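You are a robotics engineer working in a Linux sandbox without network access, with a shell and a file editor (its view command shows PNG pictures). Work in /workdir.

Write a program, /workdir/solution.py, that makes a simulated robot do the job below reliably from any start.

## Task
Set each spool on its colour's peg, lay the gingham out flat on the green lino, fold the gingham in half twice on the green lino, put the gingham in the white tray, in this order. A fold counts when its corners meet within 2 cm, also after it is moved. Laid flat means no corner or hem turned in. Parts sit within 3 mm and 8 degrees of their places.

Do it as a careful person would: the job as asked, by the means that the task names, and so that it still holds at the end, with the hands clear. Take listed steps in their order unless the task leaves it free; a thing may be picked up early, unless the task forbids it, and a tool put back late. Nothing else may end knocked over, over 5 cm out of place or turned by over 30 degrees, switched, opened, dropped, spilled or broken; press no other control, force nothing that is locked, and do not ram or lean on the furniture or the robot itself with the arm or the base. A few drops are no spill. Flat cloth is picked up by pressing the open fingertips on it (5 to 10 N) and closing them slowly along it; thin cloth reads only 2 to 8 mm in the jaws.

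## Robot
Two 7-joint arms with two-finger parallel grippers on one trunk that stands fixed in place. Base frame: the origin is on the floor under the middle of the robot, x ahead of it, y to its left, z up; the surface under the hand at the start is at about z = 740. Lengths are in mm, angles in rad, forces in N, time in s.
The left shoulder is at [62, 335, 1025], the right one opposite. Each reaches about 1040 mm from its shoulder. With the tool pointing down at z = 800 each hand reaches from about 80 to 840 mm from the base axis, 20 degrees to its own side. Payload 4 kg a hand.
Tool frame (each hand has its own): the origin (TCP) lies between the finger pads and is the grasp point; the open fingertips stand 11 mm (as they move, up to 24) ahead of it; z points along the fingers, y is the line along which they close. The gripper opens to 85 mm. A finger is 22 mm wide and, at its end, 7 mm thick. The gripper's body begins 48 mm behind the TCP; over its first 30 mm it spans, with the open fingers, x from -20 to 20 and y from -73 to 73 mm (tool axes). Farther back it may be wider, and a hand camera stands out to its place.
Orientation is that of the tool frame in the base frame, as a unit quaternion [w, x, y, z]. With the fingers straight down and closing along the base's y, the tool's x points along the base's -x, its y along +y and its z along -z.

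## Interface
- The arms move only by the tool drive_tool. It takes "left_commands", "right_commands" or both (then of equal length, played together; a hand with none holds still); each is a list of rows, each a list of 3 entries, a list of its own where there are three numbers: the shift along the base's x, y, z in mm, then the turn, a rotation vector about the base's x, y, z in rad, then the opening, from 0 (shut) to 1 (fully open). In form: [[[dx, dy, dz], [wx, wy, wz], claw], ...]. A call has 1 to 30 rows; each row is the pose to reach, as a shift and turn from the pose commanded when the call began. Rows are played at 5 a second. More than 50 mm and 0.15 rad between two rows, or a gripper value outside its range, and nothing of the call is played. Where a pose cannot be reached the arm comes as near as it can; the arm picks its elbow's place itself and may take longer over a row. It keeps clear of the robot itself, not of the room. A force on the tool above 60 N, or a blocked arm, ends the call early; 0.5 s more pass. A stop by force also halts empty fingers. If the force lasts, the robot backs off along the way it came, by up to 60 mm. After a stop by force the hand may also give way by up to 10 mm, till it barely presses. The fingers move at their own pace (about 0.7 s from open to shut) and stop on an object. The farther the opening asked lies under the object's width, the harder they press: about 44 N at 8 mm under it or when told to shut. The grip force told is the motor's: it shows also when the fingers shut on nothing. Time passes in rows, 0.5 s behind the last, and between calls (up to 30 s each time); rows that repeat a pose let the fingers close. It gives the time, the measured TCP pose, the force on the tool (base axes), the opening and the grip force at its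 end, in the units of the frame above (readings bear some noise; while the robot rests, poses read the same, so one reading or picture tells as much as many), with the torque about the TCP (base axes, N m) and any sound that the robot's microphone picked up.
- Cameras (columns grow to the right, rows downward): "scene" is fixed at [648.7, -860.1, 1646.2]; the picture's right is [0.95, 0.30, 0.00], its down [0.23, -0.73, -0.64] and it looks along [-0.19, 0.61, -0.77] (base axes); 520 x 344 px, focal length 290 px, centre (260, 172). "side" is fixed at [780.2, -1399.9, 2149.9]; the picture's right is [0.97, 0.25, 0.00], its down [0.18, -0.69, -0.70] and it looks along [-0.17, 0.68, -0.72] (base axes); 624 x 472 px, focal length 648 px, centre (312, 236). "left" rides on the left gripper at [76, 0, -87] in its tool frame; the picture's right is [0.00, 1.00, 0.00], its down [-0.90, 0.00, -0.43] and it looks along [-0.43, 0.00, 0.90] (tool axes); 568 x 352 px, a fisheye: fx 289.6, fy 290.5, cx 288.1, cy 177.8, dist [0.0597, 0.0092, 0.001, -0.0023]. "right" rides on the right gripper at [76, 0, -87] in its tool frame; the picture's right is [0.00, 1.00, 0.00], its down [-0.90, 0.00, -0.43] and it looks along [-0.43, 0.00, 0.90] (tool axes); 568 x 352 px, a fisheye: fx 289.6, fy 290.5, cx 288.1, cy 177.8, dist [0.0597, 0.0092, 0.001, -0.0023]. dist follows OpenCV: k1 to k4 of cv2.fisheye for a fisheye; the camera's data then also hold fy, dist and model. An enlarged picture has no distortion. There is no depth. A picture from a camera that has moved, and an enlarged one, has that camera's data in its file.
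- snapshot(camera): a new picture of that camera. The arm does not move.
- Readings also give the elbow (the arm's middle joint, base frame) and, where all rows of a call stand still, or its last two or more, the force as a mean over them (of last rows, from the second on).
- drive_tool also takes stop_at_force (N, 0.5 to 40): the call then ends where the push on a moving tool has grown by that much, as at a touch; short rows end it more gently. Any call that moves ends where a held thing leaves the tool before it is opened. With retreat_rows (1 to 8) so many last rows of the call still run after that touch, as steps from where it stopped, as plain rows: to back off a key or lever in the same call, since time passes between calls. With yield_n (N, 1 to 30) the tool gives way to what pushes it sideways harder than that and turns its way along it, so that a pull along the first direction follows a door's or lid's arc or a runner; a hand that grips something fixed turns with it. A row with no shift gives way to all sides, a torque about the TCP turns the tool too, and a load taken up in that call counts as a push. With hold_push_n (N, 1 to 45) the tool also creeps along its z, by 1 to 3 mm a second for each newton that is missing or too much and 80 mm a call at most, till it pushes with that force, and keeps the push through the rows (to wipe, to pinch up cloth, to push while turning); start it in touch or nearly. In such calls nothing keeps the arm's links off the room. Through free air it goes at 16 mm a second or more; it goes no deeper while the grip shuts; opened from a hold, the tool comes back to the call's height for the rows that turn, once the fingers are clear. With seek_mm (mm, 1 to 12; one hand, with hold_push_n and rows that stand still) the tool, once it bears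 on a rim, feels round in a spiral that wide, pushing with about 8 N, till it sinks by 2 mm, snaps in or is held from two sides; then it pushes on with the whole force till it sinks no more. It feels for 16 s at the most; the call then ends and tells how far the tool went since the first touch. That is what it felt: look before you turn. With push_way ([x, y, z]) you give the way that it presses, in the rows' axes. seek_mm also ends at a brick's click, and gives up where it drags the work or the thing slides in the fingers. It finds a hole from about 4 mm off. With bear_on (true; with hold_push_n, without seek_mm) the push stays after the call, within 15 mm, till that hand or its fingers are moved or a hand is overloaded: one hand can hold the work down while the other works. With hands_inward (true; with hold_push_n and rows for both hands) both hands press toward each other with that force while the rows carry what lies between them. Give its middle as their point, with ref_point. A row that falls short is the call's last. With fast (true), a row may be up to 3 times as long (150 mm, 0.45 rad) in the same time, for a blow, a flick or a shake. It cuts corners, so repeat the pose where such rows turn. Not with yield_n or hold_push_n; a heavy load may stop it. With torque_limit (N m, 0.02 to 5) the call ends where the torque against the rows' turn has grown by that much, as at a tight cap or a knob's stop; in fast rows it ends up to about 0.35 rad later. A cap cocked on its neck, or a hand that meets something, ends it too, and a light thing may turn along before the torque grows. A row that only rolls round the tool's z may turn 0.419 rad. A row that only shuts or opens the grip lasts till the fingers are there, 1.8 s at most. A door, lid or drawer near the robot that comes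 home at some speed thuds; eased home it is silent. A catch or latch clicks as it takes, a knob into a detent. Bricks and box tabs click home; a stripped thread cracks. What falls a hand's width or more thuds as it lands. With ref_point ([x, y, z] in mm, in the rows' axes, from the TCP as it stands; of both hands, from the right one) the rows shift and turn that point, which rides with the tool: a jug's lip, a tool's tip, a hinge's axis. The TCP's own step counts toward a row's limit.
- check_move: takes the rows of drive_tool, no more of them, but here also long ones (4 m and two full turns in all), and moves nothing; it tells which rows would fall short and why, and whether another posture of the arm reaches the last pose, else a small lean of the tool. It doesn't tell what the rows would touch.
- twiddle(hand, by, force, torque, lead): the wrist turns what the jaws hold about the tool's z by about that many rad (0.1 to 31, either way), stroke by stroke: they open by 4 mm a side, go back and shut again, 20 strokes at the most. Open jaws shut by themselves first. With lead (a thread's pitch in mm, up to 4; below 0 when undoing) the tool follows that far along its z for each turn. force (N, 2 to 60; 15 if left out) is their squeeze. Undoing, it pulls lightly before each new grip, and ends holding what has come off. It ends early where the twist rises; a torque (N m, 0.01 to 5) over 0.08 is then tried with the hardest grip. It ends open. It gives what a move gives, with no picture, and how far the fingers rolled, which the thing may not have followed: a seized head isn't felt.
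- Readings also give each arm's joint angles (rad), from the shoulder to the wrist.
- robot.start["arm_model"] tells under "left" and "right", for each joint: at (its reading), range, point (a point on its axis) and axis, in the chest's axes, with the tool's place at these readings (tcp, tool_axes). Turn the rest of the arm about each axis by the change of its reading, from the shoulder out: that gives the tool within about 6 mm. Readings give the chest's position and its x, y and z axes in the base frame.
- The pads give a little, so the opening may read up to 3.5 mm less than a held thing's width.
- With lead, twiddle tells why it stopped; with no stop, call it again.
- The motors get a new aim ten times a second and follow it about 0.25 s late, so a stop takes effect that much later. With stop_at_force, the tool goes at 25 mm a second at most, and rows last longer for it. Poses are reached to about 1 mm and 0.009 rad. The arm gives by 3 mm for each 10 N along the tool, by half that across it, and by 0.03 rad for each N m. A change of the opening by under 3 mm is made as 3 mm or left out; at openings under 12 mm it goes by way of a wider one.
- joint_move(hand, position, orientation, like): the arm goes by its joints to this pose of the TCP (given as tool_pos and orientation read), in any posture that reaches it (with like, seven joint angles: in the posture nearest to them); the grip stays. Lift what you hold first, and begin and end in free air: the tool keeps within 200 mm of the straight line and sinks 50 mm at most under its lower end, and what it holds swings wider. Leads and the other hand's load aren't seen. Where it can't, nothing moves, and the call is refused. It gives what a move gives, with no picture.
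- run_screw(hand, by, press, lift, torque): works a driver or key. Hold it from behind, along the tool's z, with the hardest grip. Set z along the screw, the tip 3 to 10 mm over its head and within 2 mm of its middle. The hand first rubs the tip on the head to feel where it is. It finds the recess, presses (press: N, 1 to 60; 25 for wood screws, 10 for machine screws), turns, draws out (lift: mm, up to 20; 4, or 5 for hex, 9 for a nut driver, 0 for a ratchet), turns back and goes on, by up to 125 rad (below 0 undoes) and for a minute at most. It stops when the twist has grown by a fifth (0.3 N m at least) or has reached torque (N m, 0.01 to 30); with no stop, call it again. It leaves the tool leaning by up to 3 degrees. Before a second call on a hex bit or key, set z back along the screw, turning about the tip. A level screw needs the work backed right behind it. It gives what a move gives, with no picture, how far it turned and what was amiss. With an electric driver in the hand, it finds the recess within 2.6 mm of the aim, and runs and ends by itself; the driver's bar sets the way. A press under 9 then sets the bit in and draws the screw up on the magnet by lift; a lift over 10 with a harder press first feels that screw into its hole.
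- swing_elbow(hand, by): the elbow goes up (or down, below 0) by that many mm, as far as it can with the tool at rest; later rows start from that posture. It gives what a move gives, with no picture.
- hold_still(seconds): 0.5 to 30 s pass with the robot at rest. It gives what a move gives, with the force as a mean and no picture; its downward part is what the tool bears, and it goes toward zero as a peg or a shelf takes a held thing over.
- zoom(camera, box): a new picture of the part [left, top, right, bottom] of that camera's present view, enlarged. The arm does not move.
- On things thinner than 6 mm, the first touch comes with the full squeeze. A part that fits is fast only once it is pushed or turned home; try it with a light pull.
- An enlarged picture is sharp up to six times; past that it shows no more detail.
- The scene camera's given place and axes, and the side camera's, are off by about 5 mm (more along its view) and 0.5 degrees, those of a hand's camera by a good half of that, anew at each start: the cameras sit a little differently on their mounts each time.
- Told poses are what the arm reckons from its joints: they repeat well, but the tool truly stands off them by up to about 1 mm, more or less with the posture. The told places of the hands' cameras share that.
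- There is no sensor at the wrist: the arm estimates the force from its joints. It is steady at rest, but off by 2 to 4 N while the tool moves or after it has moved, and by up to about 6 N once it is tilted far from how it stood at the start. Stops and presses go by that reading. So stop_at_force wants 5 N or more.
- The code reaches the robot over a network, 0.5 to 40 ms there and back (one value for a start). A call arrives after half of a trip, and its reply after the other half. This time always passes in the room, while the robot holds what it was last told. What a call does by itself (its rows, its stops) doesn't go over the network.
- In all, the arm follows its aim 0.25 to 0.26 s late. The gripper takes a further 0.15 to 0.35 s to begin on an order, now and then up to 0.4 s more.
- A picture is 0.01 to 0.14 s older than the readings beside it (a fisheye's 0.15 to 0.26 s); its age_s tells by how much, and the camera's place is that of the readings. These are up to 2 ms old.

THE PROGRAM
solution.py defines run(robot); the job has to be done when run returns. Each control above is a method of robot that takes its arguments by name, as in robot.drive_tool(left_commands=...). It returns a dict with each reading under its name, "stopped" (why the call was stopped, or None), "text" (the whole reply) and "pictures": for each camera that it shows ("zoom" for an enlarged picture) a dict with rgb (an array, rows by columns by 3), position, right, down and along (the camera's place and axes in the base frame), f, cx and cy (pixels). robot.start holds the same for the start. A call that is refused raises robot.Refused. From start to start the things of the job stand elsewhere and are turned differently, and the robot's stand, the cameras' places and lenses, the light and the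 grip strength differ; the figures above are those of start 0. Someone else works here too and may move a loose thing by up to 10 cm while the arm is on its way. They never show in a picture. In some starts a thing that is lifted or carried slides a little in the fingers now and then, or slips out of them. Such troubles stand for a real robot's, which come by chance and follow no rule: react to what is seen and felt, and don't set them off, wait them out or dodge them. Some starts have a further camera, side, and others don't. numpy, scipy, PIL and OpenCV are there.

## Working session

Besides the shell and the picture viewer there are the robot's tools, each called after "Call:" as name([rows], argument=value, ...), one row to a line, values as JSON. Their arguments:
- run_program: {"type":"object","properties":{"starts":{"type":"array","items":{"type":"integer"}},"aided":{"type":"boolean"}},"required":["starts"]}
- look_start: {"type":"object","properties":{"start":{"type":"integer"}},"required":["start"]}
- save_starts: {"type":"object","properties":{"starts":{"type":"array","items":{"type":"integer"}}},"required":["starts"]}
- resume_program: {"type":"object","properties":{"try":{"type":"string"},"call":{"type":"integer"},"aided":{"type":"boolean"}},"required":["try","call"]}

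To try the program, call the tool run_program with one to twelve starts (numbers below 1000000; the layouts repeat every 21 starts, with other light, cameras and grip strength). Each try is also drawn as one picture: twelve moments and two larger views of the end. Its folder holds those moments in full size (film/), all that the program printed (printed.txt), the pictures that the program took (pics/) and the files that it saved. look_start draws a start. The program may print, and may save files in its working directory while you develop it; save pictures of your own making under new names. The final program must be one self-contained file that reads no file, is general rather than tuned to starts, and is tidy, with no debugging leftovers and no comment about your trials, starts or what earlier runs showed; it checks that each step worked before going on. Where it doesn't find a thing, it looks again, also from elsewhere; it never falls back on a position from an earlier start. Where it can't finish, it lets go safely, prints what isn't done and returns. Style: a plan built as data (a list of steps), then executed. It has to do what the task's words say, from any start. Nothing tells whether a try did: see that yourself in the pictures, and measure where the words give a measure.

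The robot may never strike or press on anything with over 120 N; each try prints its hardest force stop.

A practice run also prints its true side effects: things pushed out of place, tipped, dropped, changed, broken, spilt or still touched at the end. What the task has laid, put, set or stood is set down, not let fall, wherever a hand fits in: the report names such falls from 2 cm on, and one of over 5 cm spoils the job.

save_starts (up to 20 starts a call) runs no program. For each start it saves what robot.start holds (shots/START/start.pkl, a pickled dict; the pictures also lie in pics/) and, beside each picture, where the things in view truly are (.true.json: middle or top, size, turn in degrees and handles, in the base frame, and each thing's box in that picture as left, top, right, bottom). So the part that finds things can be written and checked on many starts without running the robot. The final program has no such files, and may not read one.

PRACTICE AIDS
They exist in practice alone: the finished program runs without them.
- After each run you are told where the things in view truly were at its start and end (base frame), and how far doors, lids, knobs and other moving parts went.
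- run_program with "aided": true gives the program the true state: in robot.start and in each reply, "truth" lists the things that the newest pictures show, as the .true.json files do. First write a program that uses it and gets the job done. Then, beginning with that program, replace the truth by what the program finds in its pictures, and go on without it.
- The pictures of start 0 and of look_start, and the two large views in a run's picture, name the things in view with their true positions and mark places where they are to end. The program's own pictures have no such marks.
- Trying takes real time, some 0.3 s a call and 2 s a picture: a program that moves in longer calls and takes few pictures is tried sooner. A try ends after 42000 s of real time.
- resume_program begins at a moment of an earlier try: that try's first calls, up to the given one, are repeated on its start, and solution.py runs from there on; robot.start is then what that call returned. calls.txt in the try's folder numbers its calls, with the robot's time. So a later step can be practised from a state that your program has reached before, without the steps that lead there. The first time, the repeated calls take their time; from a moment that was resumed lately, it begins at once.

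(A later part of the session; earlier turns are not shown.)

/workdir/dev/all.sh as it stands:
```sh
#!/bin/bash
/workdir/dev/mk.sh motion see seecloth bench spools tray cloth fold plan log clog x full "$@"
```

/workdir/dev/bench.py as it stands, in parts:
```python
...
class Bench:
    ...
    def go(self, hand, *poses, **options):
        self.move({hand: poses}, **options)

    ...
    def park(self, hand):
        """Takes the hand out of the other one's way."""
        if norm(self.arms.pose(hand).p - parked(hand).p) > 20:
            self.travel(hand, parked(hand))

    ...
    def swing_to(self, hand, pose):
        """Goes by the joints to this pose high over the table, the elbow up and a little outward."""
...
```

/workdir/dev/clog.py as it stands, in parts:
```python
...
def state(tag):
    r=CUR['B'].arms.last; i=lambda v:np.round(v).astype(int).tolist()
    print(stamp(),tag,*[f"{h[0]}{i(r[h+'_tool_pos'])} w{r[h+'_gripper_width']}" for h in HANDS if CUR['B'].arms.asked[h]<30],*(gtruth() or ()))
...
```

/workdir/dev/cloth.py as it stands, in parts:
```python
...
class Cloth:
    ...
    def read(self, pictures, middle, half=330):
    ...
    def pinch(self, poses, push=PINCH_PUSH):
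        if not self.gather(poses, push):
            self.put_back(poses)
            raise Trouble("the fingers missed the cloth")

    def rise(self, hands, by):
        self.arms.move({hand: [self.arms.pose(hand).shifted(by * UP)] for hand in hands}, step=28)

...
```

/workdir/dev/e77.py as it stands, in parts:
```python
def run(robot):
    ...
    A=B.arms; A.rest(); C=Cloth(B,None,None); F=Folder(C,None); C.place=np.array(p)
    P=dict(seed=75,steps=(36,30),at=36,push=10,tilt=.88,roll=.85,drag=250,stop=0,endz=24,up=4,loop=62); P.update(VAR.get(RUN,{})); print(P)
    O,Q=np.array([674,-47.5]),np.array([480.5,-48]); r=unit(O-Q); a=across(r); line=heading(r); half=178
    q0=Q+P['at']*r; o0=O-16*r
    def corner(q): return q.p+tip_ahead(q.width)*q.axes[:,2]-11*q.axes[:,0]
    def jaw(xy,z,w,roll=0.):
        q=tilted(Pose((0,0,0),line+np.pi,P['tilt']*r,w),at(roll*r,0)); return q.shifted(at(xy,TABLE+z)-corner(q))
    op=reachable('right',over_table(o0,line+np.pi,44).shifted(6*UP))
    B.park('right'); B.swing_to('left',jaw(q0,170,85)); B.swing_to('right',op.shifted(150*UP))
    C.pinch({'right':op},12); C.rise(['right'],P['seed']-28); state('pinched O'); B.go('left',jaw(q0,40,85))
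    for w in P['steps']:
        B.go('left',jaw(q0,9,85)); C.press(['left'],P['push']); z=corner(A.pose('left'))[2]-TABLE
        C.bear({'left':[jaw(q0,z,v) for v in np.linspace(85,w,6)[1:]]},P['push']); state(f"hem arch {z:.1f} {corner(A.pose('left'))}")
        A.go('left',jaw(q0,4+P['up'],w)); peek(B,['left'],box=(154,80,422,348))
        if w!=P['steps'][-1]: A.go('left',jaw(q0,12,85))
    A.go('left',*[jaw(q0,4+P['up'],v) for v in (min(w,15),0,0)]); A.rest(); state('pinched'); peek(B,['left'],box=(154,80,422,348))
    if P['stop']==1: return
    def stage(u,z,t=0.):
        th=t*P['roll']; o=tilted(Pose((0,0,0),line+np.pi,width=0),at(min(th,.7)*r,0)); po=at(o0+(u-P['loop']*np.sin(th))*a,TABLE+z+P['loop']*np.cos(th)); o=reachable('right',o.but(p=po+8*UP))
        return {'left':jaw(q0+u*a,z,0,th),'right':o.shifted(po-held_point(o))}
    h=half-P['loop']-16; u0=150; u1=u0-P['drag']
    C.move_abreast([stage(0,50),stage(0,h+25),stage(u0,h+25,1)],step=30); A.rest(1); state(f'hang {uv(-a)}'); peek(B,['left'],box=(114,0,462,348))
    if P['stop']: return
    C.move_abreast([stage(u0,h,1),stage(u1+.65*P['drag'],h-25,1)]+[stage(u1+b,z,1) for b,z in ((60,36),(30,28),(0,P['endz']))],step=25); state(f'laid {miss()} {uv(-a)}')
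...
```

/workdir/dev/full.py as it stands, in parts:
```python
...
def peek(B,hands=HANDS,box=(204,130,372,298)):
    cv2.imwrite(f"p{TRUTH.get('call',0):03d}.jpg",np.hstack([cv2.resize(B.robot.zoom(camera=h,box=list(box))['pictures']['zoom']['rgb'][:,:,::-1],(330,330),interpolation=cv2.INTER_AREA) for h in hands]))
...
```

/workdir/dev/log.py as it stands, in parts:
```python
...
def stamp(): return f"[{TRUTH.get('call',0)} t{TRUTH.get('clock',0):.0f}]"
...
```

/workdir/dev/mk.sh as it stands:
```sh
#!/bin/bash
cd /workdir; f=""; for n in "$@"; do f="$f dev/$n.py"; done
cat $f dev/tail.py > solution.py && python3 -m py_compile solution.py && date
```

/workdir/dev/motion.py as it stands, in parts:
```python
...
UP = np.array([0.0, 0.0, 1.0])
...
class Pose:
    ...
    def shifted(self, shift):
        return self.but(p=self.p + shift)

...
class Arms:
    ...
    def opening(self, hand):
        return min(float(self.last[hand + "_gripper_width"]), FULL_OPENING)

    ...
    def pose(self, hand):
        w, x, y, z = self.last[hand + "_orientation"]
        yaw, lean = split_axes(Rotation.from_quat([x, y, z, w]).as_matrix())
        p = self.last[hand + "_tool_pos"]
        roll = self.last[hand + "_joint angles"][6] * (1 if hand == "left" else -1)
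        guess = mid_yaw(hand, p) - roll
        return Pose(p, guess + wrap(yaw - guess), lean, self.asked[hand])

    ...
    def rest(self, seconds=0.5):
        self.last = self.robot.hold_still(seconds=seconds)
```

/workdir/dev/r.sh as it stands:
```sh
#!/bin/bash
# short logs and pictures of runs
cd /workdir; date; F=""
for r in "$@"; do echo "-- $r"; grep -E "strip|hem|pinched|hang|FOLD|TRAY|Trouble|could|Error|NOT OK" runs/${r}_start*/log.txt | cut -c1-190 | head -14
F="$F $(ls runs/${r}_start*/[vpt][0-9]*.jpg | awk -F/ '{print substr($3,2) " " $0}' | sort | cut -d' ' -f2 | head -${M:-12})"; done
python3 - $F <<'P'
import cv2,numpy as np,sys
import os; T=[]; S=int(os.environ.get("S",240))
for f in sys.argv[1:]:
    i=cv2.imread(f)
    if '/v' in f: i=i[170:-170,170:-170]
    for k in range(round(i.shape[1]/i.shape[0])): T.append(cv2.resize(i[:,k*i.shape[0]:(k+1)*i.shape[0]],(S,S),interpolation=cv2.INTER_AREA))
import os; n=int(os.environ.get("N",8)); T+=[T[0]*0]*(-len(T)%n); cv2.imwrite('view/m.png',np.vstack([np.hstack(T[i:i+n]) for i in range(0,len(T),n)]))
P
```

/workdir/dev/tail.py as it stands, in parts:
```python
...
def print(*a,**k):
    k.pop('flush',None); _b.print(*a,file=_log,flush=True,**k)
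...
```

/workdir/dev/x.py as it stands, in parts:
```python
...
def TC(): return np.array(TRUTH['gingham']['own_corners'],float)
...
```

Call:
resume_program(try="185_start8", call=135, aided=true)

```text
start 8: the program ran to its end; ended at 363 s after 42 calls; force stops 0; side effects: none; picture: runs/192_start8/film.png
truly, at the start (base frame, mm): red linen spool middle [493.0, 207.0, 769.0], turned -90.0 degrees; green linen spool middle [641.0, 231.0, 769.0], turned -14.0 degrees; blue linen spool middle [373.0, 207.0, 769.0], turned -90.0 degrees; yellow linen spool middle [433.0, 207.0, 769.0], turned -90.0 degrees; black linen spool middle [553.0, 207.0, 769.0], turned -90.0 degrees; gingham middle [778.0, 235.0, 759.0], its own corners [[781.0, 200.0, 742.0], [794.0, 108.0, 756.0], [798.0, 100.0, 763.0], [672.0, 289.0, 741.0]], 27% lying open; green lino top [590.0, -85.0, 740.0], turned -90.0 degrees; fabric tray top [476.0, -430.0, 744.0], turned -73.0 degrees; thread stand middle [493.0, 295.0, 772.0], turned -90.0 degrees; thread board middle [493.0, 255.0, 744.0], turned -90.0 degrees; white tray middle [476.0, -430.0, 755.0], turned -73.0 degrees; yellow painting t-shirt middle [766.0, -410.0, 775.0], its own corners (two of the hem, then the upper outer ends) [[847.0, -415.0, 742.0], [771.0, -433.0, 741.0], [750.0, -312.0, 741.0], [827.0, -483.0, 743.0]], the middle of its top edge [674.0, -357.0, 742.0], 17% lying open
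truly, at the end (base frame, mm): red linen spool middle [493.0, 207.0, 769.0], turned -90.0 degrees; green linen spool middle [672.0, 236.0, 754.0], turned -90.0 degrees; blue linen spool middle [373.0, 207.0, 769.0], turned -90.0 degrees; yellow linen spool middle [433.0, 207.0, 769.0], turned -90.0 degrees; black linen spool middle [553.0, 207.0, 769.0], turned -90.0 degrees; gingham middle [587.0, -126.0, 745.0], its own corners [[499.0, -36.0, 745.0], [495.0, -50.0, 741.0], [505.0, -31.0, 741.0], [507.0, -37.0, 743.0]], 26% lying open; green lino top [590.0, -85.0, 740.0], turned -90.0 degrees; fabric tray top [476.0, -430.0, 744.0], turned -73.0 degrees; white tray middle [476.0, -430.0, 755.0], turned -73.0 degrees; thread stand middle [493.0, 295.0, 772.0], turned -90.0 degrees; thread board middle [493.0, 255.0, 744.0], turned -90.0 degrees; yellow painting t-shirt middle [766.0, -410.0, 775.0], its own corners (two of the hem, then the upper outer ends) [[847.0, -415.0, 742.0], [771.0, -433.0, 741.0], [750.0, -312.0, 741.0], [827.0, -483.0, 743.0]], the middle of its top edge [674.0, -357.0, 742.0], 17% lying open
```

```bash
cd /workdir && S=300 N=5 M=8 dev/r.sh 191 192 | grep -v "NOT OK\|hem out"
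```

```text
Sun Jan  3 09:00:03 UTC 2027
-- 191
[10 t311] pinched r[657, -47, 783] w3.6 [[506, 131, 743], [505, -222, 743], [512, -226, 741], [509, 124, 741]] 0.47
[11 t312] pinched O r[658, -47, 831] w3.6 [[513, 128, 743], [512, -219, 743], [520, -224, 741], [517, 121, 741]] 0.45
[15 t317] hem arch 1.4 [517.1 -51.1 740.9] r[657, -48, 831] w3.6 [[497, 100, 743], [503, -198, 743], [511, -204, 741], [502, 94, 741]] 0.41
[21 t325] hem arch 2.0 [517.3 -49.4 741.7] l[506, -49, 766] w4.0 r[658, -47, 831] w3.6 [[479, 64, 742], [482, -142, 743], [487, -161, 741], [485, 61, 741]] 0.34
[25 t328] pinched l[505, -47, 771] w4.0 r[658, -47, 830] w3.6 [[479, 67, 742], [479, -138, 742], [486, -162, 741], [485, 64, 741]] 0.34
[28 t332] hang ('u', [14, -27, 9, 5], 'v', [-4, -3, -2, 10]) l[504, 83, 881] w4.0 r[658, 48, 915] w3.6 [[474, 125, 763], [475, 84, 773], [476, 120, 754], [488, 117, 756]] 0.09
[35 t345] FOLD [5, 8, 10, 27, 28, 32] ('u', [6, -20, 7, 8], 'v', [-1, -8, 1, 9]) l[446, -166, 839] w14.0 r[658, -249, 843] w21.6 [[485, -33, 745], [479, -59, 741], [487, -32, 741], [495, -31
-- 192
[10 t309] pinched r[658, -48, 784] w3.6 [[500, 129, 743], [502, -222, 743], [510, -226, 741], [504, 122, 741]] 0.48
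[11 t310] pinched O r[658, -48, 832] w3.6 [[516, 115, 743], [517, -209, 744], [524, -213, 741], [520, 108, 741]] 0.43
[15 t315] hem arch 2.3 [512.7 -46.6 742.2] r[658, -47, 832] w3.6 [[508, 94, 742], [508, -187, 743], [515, -192, 741], [514, 89, 741]] 0.38
[21 t322] hem arch 1.8 [511.9 -46.5 741.7] l[500, -47, 766] w13.6 r[658, -47, 832] w3.6 [[494, 69, 742], [489, -154, 743], [496, -163, 741], [501, 65, 741]] 0.35
[25 t329] pinched l[499, -49, 767] w5.2 r[658, -48, 832] w3.6 [[491, 66, 742], [486, -151, 743], [495, -164, 741], [498, 62, 741]] 0.34
[28 t334] hang ('u', [26, -11, -8, -8], 'v', [1, -8, 0, 8]) l[499, 84, 881] w4.8 r[658, 48, 915] w3.6 [[489, 139, 762], [480, 102, 764], [488, 105, 746], [496, 105, 758]] 0.1
[35 t346] FOLD [7, 8, 9, 15, 18, 21] ('u', [3, -11, 7, 1], 'v', [-2, -7, 4, 6]) l[439, -166, 839] w14.0 r[658, -249, 843] w22.4 [[499, -36, 745], [495, -50, 741], [505, -31, 741], [507, -37,
```

View /workdir/view/m.png

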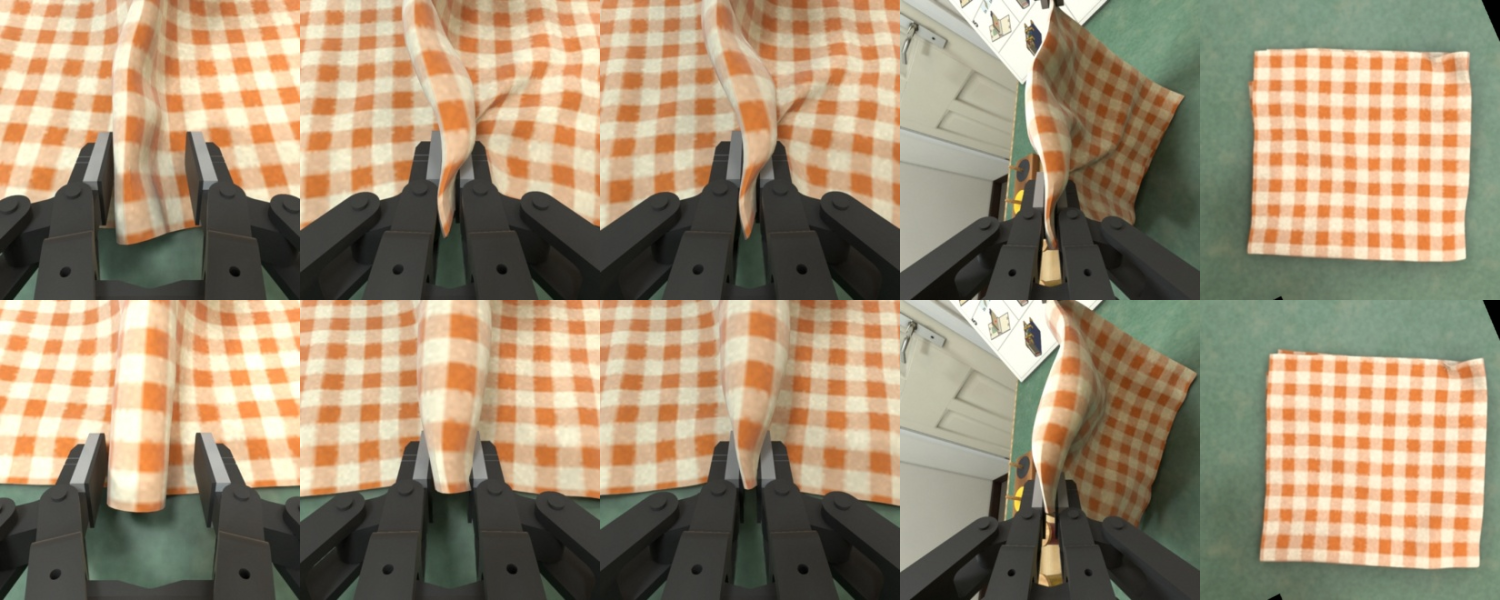

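```bash
cd /workdir && sed -i 's/^VAR=.*/VAR={193:dict(steps=(44,43,13),up=1,at=28,seed=80,loop=80,roll=.95),194:dict(steps=(44,43,42,13),up=1,at=28,seed=90,loop=98,roll=.95,drag=210)}/' dev/e77.py && dev/all.sh e77
```

```text
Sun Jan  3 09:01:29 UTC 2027
```

Call:
resume_program(try="185_start8", call=135, aided=true)

```text
start 8: the program ran to its end; ended at 370 s after 48 calls; force stops 0; side effects: none; picture: runs/193_start8/film.png
truly, at the start (base frame, mm): red linen spool middle [493.0, 207.0, 769.0], turned -90.0 degrees; green linen spool middle [641.0, 231.0, 769.0], turned -14.0 degrees; blue linen spool middle [373.0, 207.0, 769.0], turned -90.0 degrees; yellow linen spool middle [433.0, 207.0, 769.0], turned -90.0 degrees; black linen spool middle [553.0, 207.0, 769.0], turned -90.0 degrees; gingham middle [778.0, 235.0, 759.0], its own corners [[781.0, 200.0, 742.0], [794.0, 108.0, 756.0], [798.0, 100.0, 763.0], [672.0, 289.0, 741.0]], 27% lying open; green lino top [590.0, -85.0, 740.0], turned -90.0 degrees; fabric tray top [476.0, -430.0, 744.0], turned -73.0 degrees; thread stand middle [493.0, 295.0, 772.0], turned -90.0 degrees; thread board middle [493.0, 255.0, 744.0], turned -90.0 degrees; white tray middle [476.0, -430.0, 755.0], turned -73.0 degrees; yellow painting t-shirt middle [766.0, -410.0, 775.0], its own corners (two of the hem, then the upper outer ends) [[847.0, -415.0, 742.0], [771.0, -433.0, 741.0], [750.0, -312.0, 741.0], [827.0, -483.0, 743.0]], the middle of its top edge [674.0, -357.0, 742.0], 17% lying open
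truly, at the end (base frame, mm): red linen spool middle [493.0, 207.0, 769.0], turned -90.0 degrees; green linen spool middle [672.0, 236.0, 754.0], turned -90.0 degrees; blue linen spool middle [373.0, 207.0, 769.0], turned -90.0 degrees; yellow linen spool middle [433.0, 207.0, 769.0], turned -90.0 degrees; black linen spool middle [553.0, 207.0, 769.0], turned -90.0 degrees; gingham middle [587.0, -134.0, 744.0], its own corners [[516.0, -30.0, 745.0], [507.0, -43.0, 741.0], [506.0, -39.0, 743.0], [512.0, -40.0, 744.0]], 26% lying open; green lino top [590.0, -85.0, 740.0], turned -90.0 degrees; fabric tray top [476.0, -430.0, 744.0], turned -73.0 degrees; white tray middle [476.0, -430.0, 755.0], turned -73.0 degrees; thread stand middle [493.0, 295.0, 772.0], turned -90.0 degrees; thread board middle [493.0, 255.0, 744.0], turned -90.0 degrees; yellow painting t-shirt middle [766.0, -410.0, 775.0], its own corners (two of the hem, then the upper outer ends) [[847.0, -415.0, 742.0], [771.0, -433.0, 741.0], [750.0, -312.0, 741.0], [827.0, -483.0, 743.0]], the middle of its top edge [674.0, -357.0, 742.0], 17% lying open
```

Call:
resume_program(try="185_start8", call=135, aided=true)

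```text
start 8: the program ran to its end; ended at 376 s after 54 calls; force stops 0; side effects: none; picture: runs/194_start8/film.png
truly, at the start (base frame, mm): red linen spool middle [493.0, 207.0, 769.0], turned -90.0 degrees; green linen spool middle [641.0, 231.0, 769.0], turned -14.0 degrees; blue linen spool middle [373.0, 207.0, 769.0], turned -90.0 degrees; yellow linen spool middle [433.0, 207.0, 769.0], turned -90.0 degrees; black linen spool middle [553.0, 207.0, 769.0], turned -90.0 degrees; gingham middle [778.0, 235.0, 759.0], its own corners [[781.0, 200.0, 742.0], [794.0, 108.0, 756.0], [798.0, 100.0, 763.0], [672.0, 289.0, 741.0]], 27% lying open; green lino top [590.0, -85.0, 740.0], turned -90.0 degrees; fabric tray top [476.0, -430.0, 744.0], turned -73.0 degrees; thread stand middle [493.0, 295.0, 772.0], turned -90.0 degrees; thread board middle [493.0, 255.0, 744.0], turned -90.0 degrees; white tray middle [476.0, -430.0, 755.0], turned -73.0 degrees; yellow painting t-shirt middle [766.0, -410.0, 775.0], its own corners (two of the hem, then the upper outer ends) [[847.0, -415.0, 742.0], [771.0, -433.0, 741.0], [750.0, -312.0, 741.0], [827.0, -483.0, 743.0]], the middle of its top edge [674.0, -357.0, 742.0], 17% lying open
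truly, at the end (base frame, mm): red linen spool middle [493.0, 207.0, 769.0], turned -90.0 degrees; green linen spool middle [672.0, 236.0, 754.0], turned -90.0 degrees; blue linen spool middle [373.0, 207.0, 769.0], turned -90.0 degrees; yellow linen spool middle [433.0, 207.0, 769.0], turned -90.0 degrees; black linen spool middle [553.0, 207.0, 769.0], turned -90.0 degrees; gingham middle [590.0, -105.0, 748.0], its own corners [[524.0, -2.0, 749.0], [518.0, -13.0, 741.0], [521.0, 2.0, 741.0], [530.0, 2.0, 744.0]], 25% lying open; green lino top [590.0, -85.0, 740.0], turned -90.0 degrees; fabric tray top [476.0, -430.0, 744.0], turned -73.0 degrees; thread stand middle [493.0, 295.0, 772.0], turned -90.0 degrees; white tray middle [476.0, -430.0, 755.0], turned -73.0 degrees; thread board middle [493.0, 255.0, 744.0], turned -90.0 degrees; yellow painting t-shirt middle [766.0, -410.0, 775.0], its own corners (two of the hem, then the upper outer ends) [[847.0, -415.0, 742.0], [771.0, -433.0, 741.0], [750.0, -312.0, 741.0], [827.0, -483.0, 743.0]], the middle of its top edge [674.0, -357.0, 742.0], 17% lying open
```

```bash
cd /workdir && S=240 N=7 M=7 dev/r.sh 193 194 | grep -v "NOT OK\|hem out"
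```

```text
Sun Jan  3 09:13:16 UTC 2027
-- 193
[10 t312] pinched r[658, -48, 783] w2.4 [[505, 129, 743], [507, -224, 744], [514, -229, 741], [509, 122, 741]] 0.47
[11 t313] pinched O r[658, -48, 836] w2.4 [[515, 125, 743], [518, -220, 744], [525, -224, 741], [519, 118, 741]] 0.45
[15 t319] hem arch 1.7 [509.6 -51.9 741.4] r[658, -48, 836] w2.4 [[505, 102, 742], [510, -202, 744], [517, -207, 741], [509, 97, 741]] 0.41
[21 t325] hem arch 2.5 [510.2 -47.7 742.2] r[658, -48, 836] w2.4 [[495, 85, 742], [504, -185, 745], [507, -187, 741], [500, 81, 741]] 0.37
[27 t331] hem arch 1.1 [509.5 -48.  740.8] l[498, -48, 765] w15.2 r[658, -48, 836] w2.4 [[483, 63, 742], [489, -165, 745], [492, -167, 741], [489, 59, 741]] 0.34
[31 t335] pinched l[496, -48, 766] w13.6 r[658, -48, 836] w2.4 [[483, 64, 742], [489, -166, 745], [492, -168, 741], [488, 60, 741]] 0.35
[34 t340] hang ('u', [11, -6, -5, -1], 'v', [5, -6, -5, 5]) l[497, 82, 860] w4.8 r[658, 29, 903] w2.4 [[483, 89, 741], [472, 72, 743], [473, 73, 741], [483, 77, 741]] 0.1
[41 t353] FOLD [5, 6, 7, 11, 14, 16] ('u', [8, -5, -1, -2], 'v', [6, -3, -4, 2]) l[437, -167, 838] w14.8 r[659, -267, 843] w22.4 [[516, -30, 745], [507, -43, 741], [506, -39, 743], [512, -40
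-- 194
[10 t311] pinched r[658, -48, 784] w3.6 [[500, 131, 743], [502, -222, 743], [509, -226, 741], [505, 124, 741]] 0.48
[11 t312] pinched O r[659, -48, 846] w3.6 [[526, 115, 743], [529, -208, 744], [535, -215, 741], [529, 112, 741]] 0.41
[15 t317] hem arch 2.3 [509.5 -48.4 742. ] r[658, -48, 846] w3.6 [[516, 94, 742], [521, -189, 744], [527, -197, 741], [521, 94, 741]] 0.38
[21 t323] hem arch 2.2 [509.3 -48.3 741.9] r[658, -48, 846] w3.6 [[510, 84, 742], [515, -178, 744], [520, -187, 741], [514, 83, 741]] 0.36
[27 t329] hem arch 2.2 [510.1 -47.4 742. ] r[658, -48, 846] w3.6 [[507, 78, 743], [510, -167, 744], [514, -176, 741], [512, 78, 741]] 0.34
[33 t336] hem arch 1.6 [509.2 -48.5 741.1] l[497, -49, 765] w12.4 r[658, -48, 846] w3.6 [[486, 47, 742], [499, -145, 743], [506, -164, 741], [491, 46, 741]] 0.32
[37 t344] pinched l[497, -48, 767] w6.8 r[658, -48, 846] w3.6 [[488, 53, 742], [500, -150, 743], [508, -167, 741], [492, 51, 741]] 0.33
[40 t348] hang ('u', [29, -20, -34, 24], 'v', [28, -27, -29, 29]) l[497, 82, 843] w6.4 r[658, 15, 895] w3.6 [[534, 116, 742], [479, 67, 745], [477, 53, 741], [535, 111, 741]] 0.13
[47 t361] FOLD [9, 9, 9, 15, 15, 19] ('u', [1, -10, 5, 5], 'v', [1, -5, -2, 7]) l[437, -127, 838] w14.4 r[658, -242, 843] w21.6 [[524, -2, 749], [518, -13, 741], [521, 2, 741], [530, 2, 744]
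```

View /workdir/view/m.png

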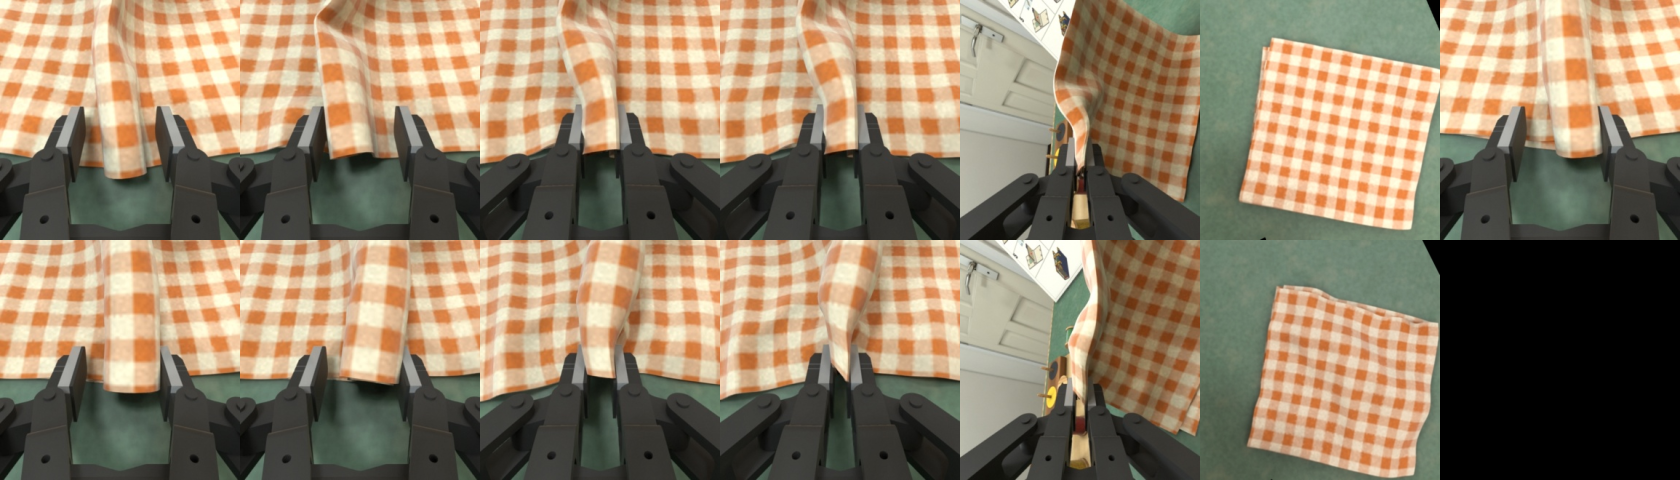

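```bash
cd /workdir && python3 - <<'P'
s=open('dev/e77.py').read()
s=s.replace("""    B.park('right'); B.swing_to('left',jaw(q0,170,85)); B.swing_to('right',op.shifted(150*UP))
    C.pinch({'right':op},12); C.rise(['right'],P['seed']-28); state('pinched O'); B.go('left',jaw(q0,40,85))
""","""    def legs(tag):
        T=TC(); y=A.pose('left').p[1]; print(stamp(),'hem',tag,'w',A.opening('left'),'T',round(T[0,1]-y),round(y-T[1,1]),'B',round(T[3,1]-y),round(y-T[2,1]),'x',T[:,0].round())
    if P['seed']!=75: C.rise(['right'],P['seed']-75)
    B.go('left',jaw(q0,40,85))
""")
s=s.replace("""state(f"hem arch {z:.1f} {corner(A.pose('left'))}")""","legs('arch')").replace("A.rest(); state('pinched');","A.rest(); legs('shut');")
s=s.replace("A.go('left',jaw(q0,4+P['up'],w)); peek(B,['left'],box=(154,80,422,348))\n        if w!=P['steps'][-1]: A.go('left',jaw(q0,12,85))",
"if w!=P['steps'][-1]: A.go('left',jaw(q0,9,w)); A.go('left',jaw(q0,14,85)); legs('open')")
s=s.replace("    A.go('left',*[jaw(q0,4+P['up'],v) for v in (min(w,15),0,0)])","    A.go('left',*[jaw(q0,4+P['up'],v) for v in (min(w,15),0,0)]); A.go('left',jaw(q0,14,0))")
s=s[:s.index('VAR={')]+"VAR={195:dict(steps=(36,35,0),up=0,at=38,stop=1),196:dict(steps=(30,29,28,0),up=0,at=38,stop=1,seed=90)}\n"
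open('dev/e78.py','w').write(s)
P
dev/all.sh e78; sed -n '145,147p' runs/191_start8/calls.txt
```

```text
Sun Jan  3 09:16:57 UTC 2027
145 312.0 s drive_tool
146 313.4 s drive_tool
147 314.2 s drive_tool
```

Call:
resume_program(try="191_start8", call=146, aided=true)

```text
start 8: the program ran to its end; ended at 335 s after 19 calls; force stops 0; side effects: cover fabric is still touched; picture: runs/195_start8/film.png
truly, at the start (base frame, mm): red linen spool middle [493.0, 207.0, 769.0], turned -90.0 degrees; green linen spool middle [641.0, 231.0, 769.0], turned -14.0 degrees; blue linen spool middle [373.0, 207.0, 769.0], turned -90.0 degrees; yellow linen spool middle [433.0, 207.0, 769.0], turned -90.0 degrees; black linen spool middle [553.0, 207.0, 769.0], turned -90.0 degrees; gingham middle [778.0, 235.0, 759.0], its own corners [[781.0, 200.0, 742.0], [794.0, 108.0, 756.0], [798.0, 100.0, 763.0], [672.0, 289.0, 741.0]], 27% lying open; green lino top [590.0, -85.0, 740.0], turned -90.0 degrees; fabric tray top [476.0, -430.0, 744.0], turned -73.0 degrees; thread stand middle [493.0, 295.0, 772.0], turned -90.0 degrees; thread board middle [493.0, 255.0, 744.0], turned -90.0 degrees; white tray middle [476.0, -430.0, 755.0], turned -73.0 degrees; yellow painting t-shirt middle [766.0, -410.0, 775.0], its own corners (two of the hem, then the upper outer ends) [[847.0, -415.0, 742.0], [771.0, -433.0, 741.0], [750.0, -312.0, 741.0], [827.0, -483.0, 743.0]], the middle of its top edge [674.0, -357.0, 742.0], 17% lying open
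truly, at the end (base frame, mm): red linen spool middle [493.0, 207.0, 769.0], turned -90.0 degrees; green linen spool middle [672.0, 236.0, 754.0], turned -90.0 degrees; blue linen spool middle [373.0, 207.0, 769.0], turned -90.0 degrees; yellow linen spool middle [433.0, 207.0, 769.0], turned -90.0 degrees; black linen spool middle [553.0, 207.0, 769.0], turned -90.0 degrees; gingham middle [573.0, -50.0, 756.0], its own corners [[467.0, 31.0, 743.0], [468.0, -128.0, 743.0], [471.0, -140.0, 741.0], [473.0, 28.0, 741.0]], 31% lying open; green lino top [590.0, -85.0, 740.0], turned -90.0 degrees; fabric tray top [476.0, -430.0, 744.0], turned -73.0 degrees; thread board middle [493.0, 255.0, 744.0], turned -90.0 degrees; thread stand middle [493.0, 295.0, 772.0], turned -90.0 degrees; binding leaflet middle [982.0, 150.0, 873.0], turned -90.0 degrees; yellow painting t-shirt middle [766.0, -410.0, 775.0], its own corners (two of the hem, then the upper outer ends) [[847.0, -415.0, 742.0], [771.0, -433.0, 741.0], [750.0, -312.0, 741.0], [827.0, -483.0, 743.0]], the middle of its top edge [674.0, -357.0, 742.0], 17% lying open; white tray middle [476.0, -430.0, 755.0], turned -73.0 degrees; mailer leaflet middle [982.0, -320.0, 873.0], turned -90.0 degrees
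```

Call:
resume_program(try="191_start8", call=146, aided=true)

```text
start 8: the program ran to its end; ended at 342 s after 25 calls; force stops 0; side effects: cover fabric is still touched; picture: runs/196_start8/film.png
truly, at the start (base frame, mm): red linen spool middle [493.0, 207.0, 769.0], turned -90.0 degrees; green linen spool middle [641.0, 231.0, 769.0], turned -14.0 degrees; blue linen spool middle [373.0, 207.0, 769.0], turned -90.0 degrees; yellow linen spool middle [433.0, 207.0, 769.0], turned -90.0 degrees; black linen spool middle [553.0, 207.0, 769.0], turned -90.0 degrees; gingham middle [778.0, 235.0, 759.0], its own corners [[781.0, 200.0, 742.0], [794.0, 108.0, 756.0], [798.0, 100.0, 763.0], [672.0, 289.0, 741.0]], 27% lying open; green lino top [590.0, -85.0, 740.0], turned -90.0 degrees; fabric tray top [476.0, -430.0, 744.0], turned -73.0 degrees; thread stand middle [493.0, 295.0, 772.0], turned -90.0 degrees; thread board middle [493.0, 255.0, 744.0], turned -90.0 degrees; white tray middle [476.0, -430.0, 755.0], turned -73.0 degrees; yellow painting t-shirt middle [766.0, -410.0, 775.0], its own corners (two of the hem, then the upper outer ends) [[847.0, -415.0, 742.0], [771.0, -433.0, 741.0], [750.0, -312.0, 741.0], [827.0, -483.0, 743.0]], the middle of its top edge [674.0, -357.0, 742.0], 17% lying open
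truly, at the end (base frame, mm): red linen spool middle [493.0, 207.0, 769.0], turned -90.0 degrees; green linen spool middle [672.0, 236.0, 754.0], turned -90.0 degrees; blue linen spool middle [373.0, 207.0, 769.0], turned -90.0 degrees; yellow linen spool middle [433.0, 207.0, 769.0], turned -90.0 degrees; black linen spool middle [553.0, 207.0, 769.0], turned -90.0 degrees; gingham middle [580.0, -47.0, 761.0], its own corners [[467.0, -7.0, 744.0], [482.0, -98.0, 744.0], [481.0, -105.0, 741.0], [475.0, -7.0, 741.0]], 26% lying open; green lino top [590.0, -85.0, 740.0], turned -90.0 degrees; fabric tray top [476.0, -430.0, 744.0], turned -73.0 degrees; thread board middle [493.0, 255.0, 744.0], turned -90.0 degrees; thread stand middle [493.0, 295.0, 772.0], turned -90.0 degrees; binding leaflet middle [982.0, 150.0, 873.0], turned -90.0 degrees; yellow painting t-shirt middle [766.0, -410.0, 775.0], its own corners (two of the hem, then the upper outer ends) [[847.0, -415.0, 742.0], [771.0, -433.0, 741.0], [750.0, -312.0, 741.0], [827.0, -483.0, 743.0]], the middle of its top edge [674.0, -357.0, 742.0], 17% lying open; white tray middle [476.0, -430.0, 755.0], turned -73.0 degrees; mailer leaflet middle [982.0, -320.0, 873.0], turned -90.0 degrees
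```

```bash
cd /workdir && S=330 N=2 M=7 dev/r.sh 195 196 | grep -v "NOT OK\|hem out"
```

```text
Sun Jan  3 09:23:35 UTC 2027
-- 195
[5 t318] hem arch w 36.4 T 149 150 B 144 155 x [501. 507. 514. 505.]
[7 t320] hem open w 85.0 T 148 150 B 143 155 x [499. 507. 514. 503.]
[10 t324] hem arch w 35.6 T 118 124 B 114 130 x [484. 492. 498. 489.]
[12 t326] hem open w 85.0 T 119 123 B 115 129 x [484. 491. 497. 489.]
[15 t332] hem arch w 11.2 T 77 75 B 74 87 x [471. 470. 473. 477.]
[18 t334] hem shut w 10.8 T 80 79 B 77 91 x [467. 468. 471. 473.]
-- 196
[6 t319] hem arch w 34.8 T 143 144 B 140 150 x [510. 520. 527. 514.]
[8 t321] hem open w 85.0 T 139 142 B 135 148 x [509. 518. 525. 513.]
[11 t325] hem arch w 30.8 T 110 114 B 107 121 x [494. 504. 509. 499.]
[13 t328] hem open w 85.0 T 107 110 B 104 120 x [490. 503. 507. 495.]
[16 t332] hem arch w 33.6 T 72 81 B 71 91 x [476. 491. 493. 482.]
[18 t334] hem open w 85.0 T 84 88 B 82 93 x [479. 494. 494. 484.]
[21 t339] hem arch w 8.4 T 40 48 B 41 55 x [470. 486. 484. 478.]
[24 t342] hem shut w 8.4 T 42 49 B 42 56 x [467. 482. 481. 475.]
```

View /workdir/view/m.png

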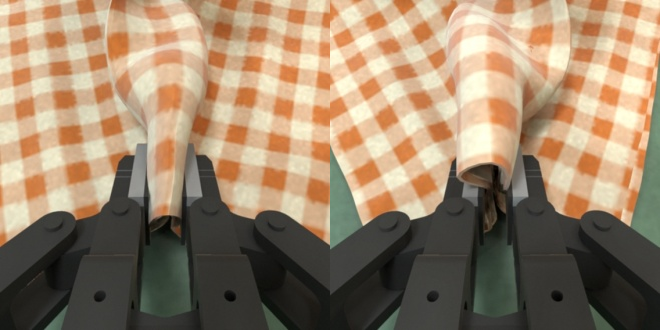

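```bash
cd /workdir; for r in 044 045 046 047 048 050 051 052 053; do echo "-- $r"; grep -hE "pinched|hang|laid|FOLD|fold" runs/${r}_start*/log.txt | cut -c1-170 | head -9; done
```

```text
-- 044
[5 t296] pinched l[498, 42, 775] w2.4 r[498, -120, 778] w2.4 [[664, -129, 741], [342, -133, 741], [337, -136, 742], [656, -130, 749]] 0.46
[10 t301] hang l[340, 34, 947] w2.4 r[340, -129, 947] w2.4 [[391, -69, 741], [332, -18, 741], [315, -141, 763], [356, -125, 765]] 0.12
[11 t305] laid l[620, 35, 771] w2.8 r[621, -129, 770] w2.4 [[401, -40, 745], [386, 29, 741], [462, -143, 741], [474, -137, 741]] 0.33
-- 045
[5 t294] pinched l[497, 42, 786] w3.6 r[499, -119, 789] w4.0 [[642, -133, 741], [358, -131, 741], [355, -135, 742], [624, -135, 748]] 0.42
[10 t299] hang l[340, 34, 947] w3.6 r[340, -128, 946] w4.4 [[346, -139, 771], [335, -135, 773], [324, -140, 776], [364, -139, 794]] 0.06
[11 t303] laid l[620, 34, 770] w3.6 r[620, -128, 771] w4.4 [[472, -140, 741], [471, -138, 743], [471, -143, 745], [521, -121, 741]] 0.23
-- 046
[8 t295] pinched l[497, 42, 794] w4.0 r[498, -120, 794] w4.4 [[641, -131, 741], [356, -129, 741], [355, -134, 742], [624, -136, 748]] 0.41
[12 t301] hang l[261, 34, 949] w4.0 r[260, -129, 950] w4.4 [[268, -137, 768], [255, -136, 769], [247, -142, 775], [286, -136, 789]] 0.06
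-- 047
[8 t295] pinched l[497, 42, 802] w4.0 r[499, -120, 802] w10.8 [[646, -126, 741], [348, -128, 741], [344, -132, 742], [638, -128, 748]] 0.42
[12 t301] hang l[261, 34, 950] w4.0 r[260, -129, 950] w10.8 [[249, -35, 708], [230, -33, 712], [239, -135, 761], [285, -136, 780]] 0.08
-- 048
[8 t295] pinched l[497, 42, 792] w4.0 r[498, -120, 792] w4.0 [[643, -130, 742], [355, -129, 741], [354, -135, 742], [631, -132, 748]] 0.42
[12 t301] hang l[260, 35, 950] w4.0 r[261, -129, 949] w4.0 [[271, -135, 768], [257, -136, 770], [244, -139, 772], [288, -129, 784]] 0.06
-- 050
[16 t304] hang l[210, 124, 961] w3.6 r[210, -43, 962] w4.0 [[219, -39, 781], [205, -64, 785], [193, -68, 788], [235, -40, 801]] 0.05
-- 051
[14 t299] pinched l[496, 43, 789] w8.4 r[499, -122, 788] w11.2 [[657, -122, 742], [344, -125, 741], [342, -128, 742], [644, -125, 748]] 0.43
[19 t306] hang l[210, 123, 961] w8.4 r[210, -44, 962] w11.2 [[220, 139, 695], [190, 125, 700], [192, -39, 774], [222, -38, 791]] 0.1
-- 052
[14 t303] pinched l[497, 43, 792] w3.6 r[499, -122, 792] w10.8 [[665, -112, 741], [356, -134, 741], [355, -138, 742], [656, -113, 749]] 0.43
[19 t310] hang l[210, 124, 961] w3.6 r[211, -43, 962] w10.8 [[198, 69, 718], [186, 42, 727], [190, -57, 791], [236, -37, 781]] 0.09
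-- 053
[14 t300] pinched l[497, 44, 792] w3.6 r[499, -121, 792] w4.0 [[655, -122, 741], [356, -132, 741], [358, -139, 741], [639, -126, 748]] 0.42
[19 t307] hang l[210, 124, 962] w3.6 r[210, -43, 962] w4.0 [[221, -43, 774], [205, -46, 777], [194, -57, 789], [238, -42, 796]] 0.05
```

```bash
cd /workdir && ls dev | head -150 && wc -l dev/motion.py dev/see.py dev/seecloth.py dev/bench.py dev/spools.py dev/tray.py dev/cloth.py dev/fold.py dev/plan.py && cat dev/all.sh
```

```text
all.sh
base.py
bench.py
cal.py
cal2.py
cal3.py
cast.py
clog.py
cloth.py
cloth_v1.py
cloth_v2.py
cloth_v3.py
cs.py
ctx.sh
curl.py
dbg.py
e1.py
e10.py
e11.py
e12.py
e13.py
e14.py
e15.py
e16.py
e17.py
e18.py
e19.py
e2.py
e20.py
e21.py
e23.py
e24.py
e25.py
e26.py
e27.py
e28.py
e29.py
e3.py
e30.py
e31.py
e32.py
e33.py
e34.py
e35.py
e36.py
e37.py
e38.py
e39.py
e4.py
e40.py
e41.py
e42.py
e43.py
e44.py
e45.py
e46.py
e47.py
e48.py
e49.py
e5.py
e50.py
e51.py
e52.py
e53.py
e54.py
e55.py
e56.py
e57.py
e58.py
e59.py
e6.py
e60.py
e61.py
e62.py
e63.py
e64.py
e65.py
e66.py
e67.py
e68.py
e69.py
e7.py
e70.py
e71.py
e72.py
e73.py
e74.py
e75.py
e76.py
e77.py
e78.py
e8.py
e9.py
ears.py
ed.py
fine.py
fk.py
fold.py
fold_v1.py
fold_v2.py
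fold_v3.py
fold_v4.py
fold_v5.py
fold_v6.py
full.py
h.py
held.py
lay.py
log.py
mk.sh
mont.py
motion.py
noS.py
pj.py
plan.py
pp.py
r.sh
res.sh
rough.py
see.py
seecloth.py
seecloth_v1.py
seq.py
show.sh
spools.py
sum.py
t1.py
t2.py
t3.py
t4.py
t5.py
t6.py
t7.py
tail.py
towsim.py
tray.py
varpics.py
w.py
x.py
y.py
z.py
  185 dev/motion.py
  307 dev/see.py
  122 dev/seecloth.py
  194 dev/bench.py
  267 dev/spools.py
   68 dev/tray.py
  366 dev/cloth.py
  187 dev/fold.py
   44 dev/plan.py
 1740 total
#!/bin/bash
/workdir/dev/mk.sh motion see seecloth bench spools tray cloth fold plan log clog x full "$@"
```

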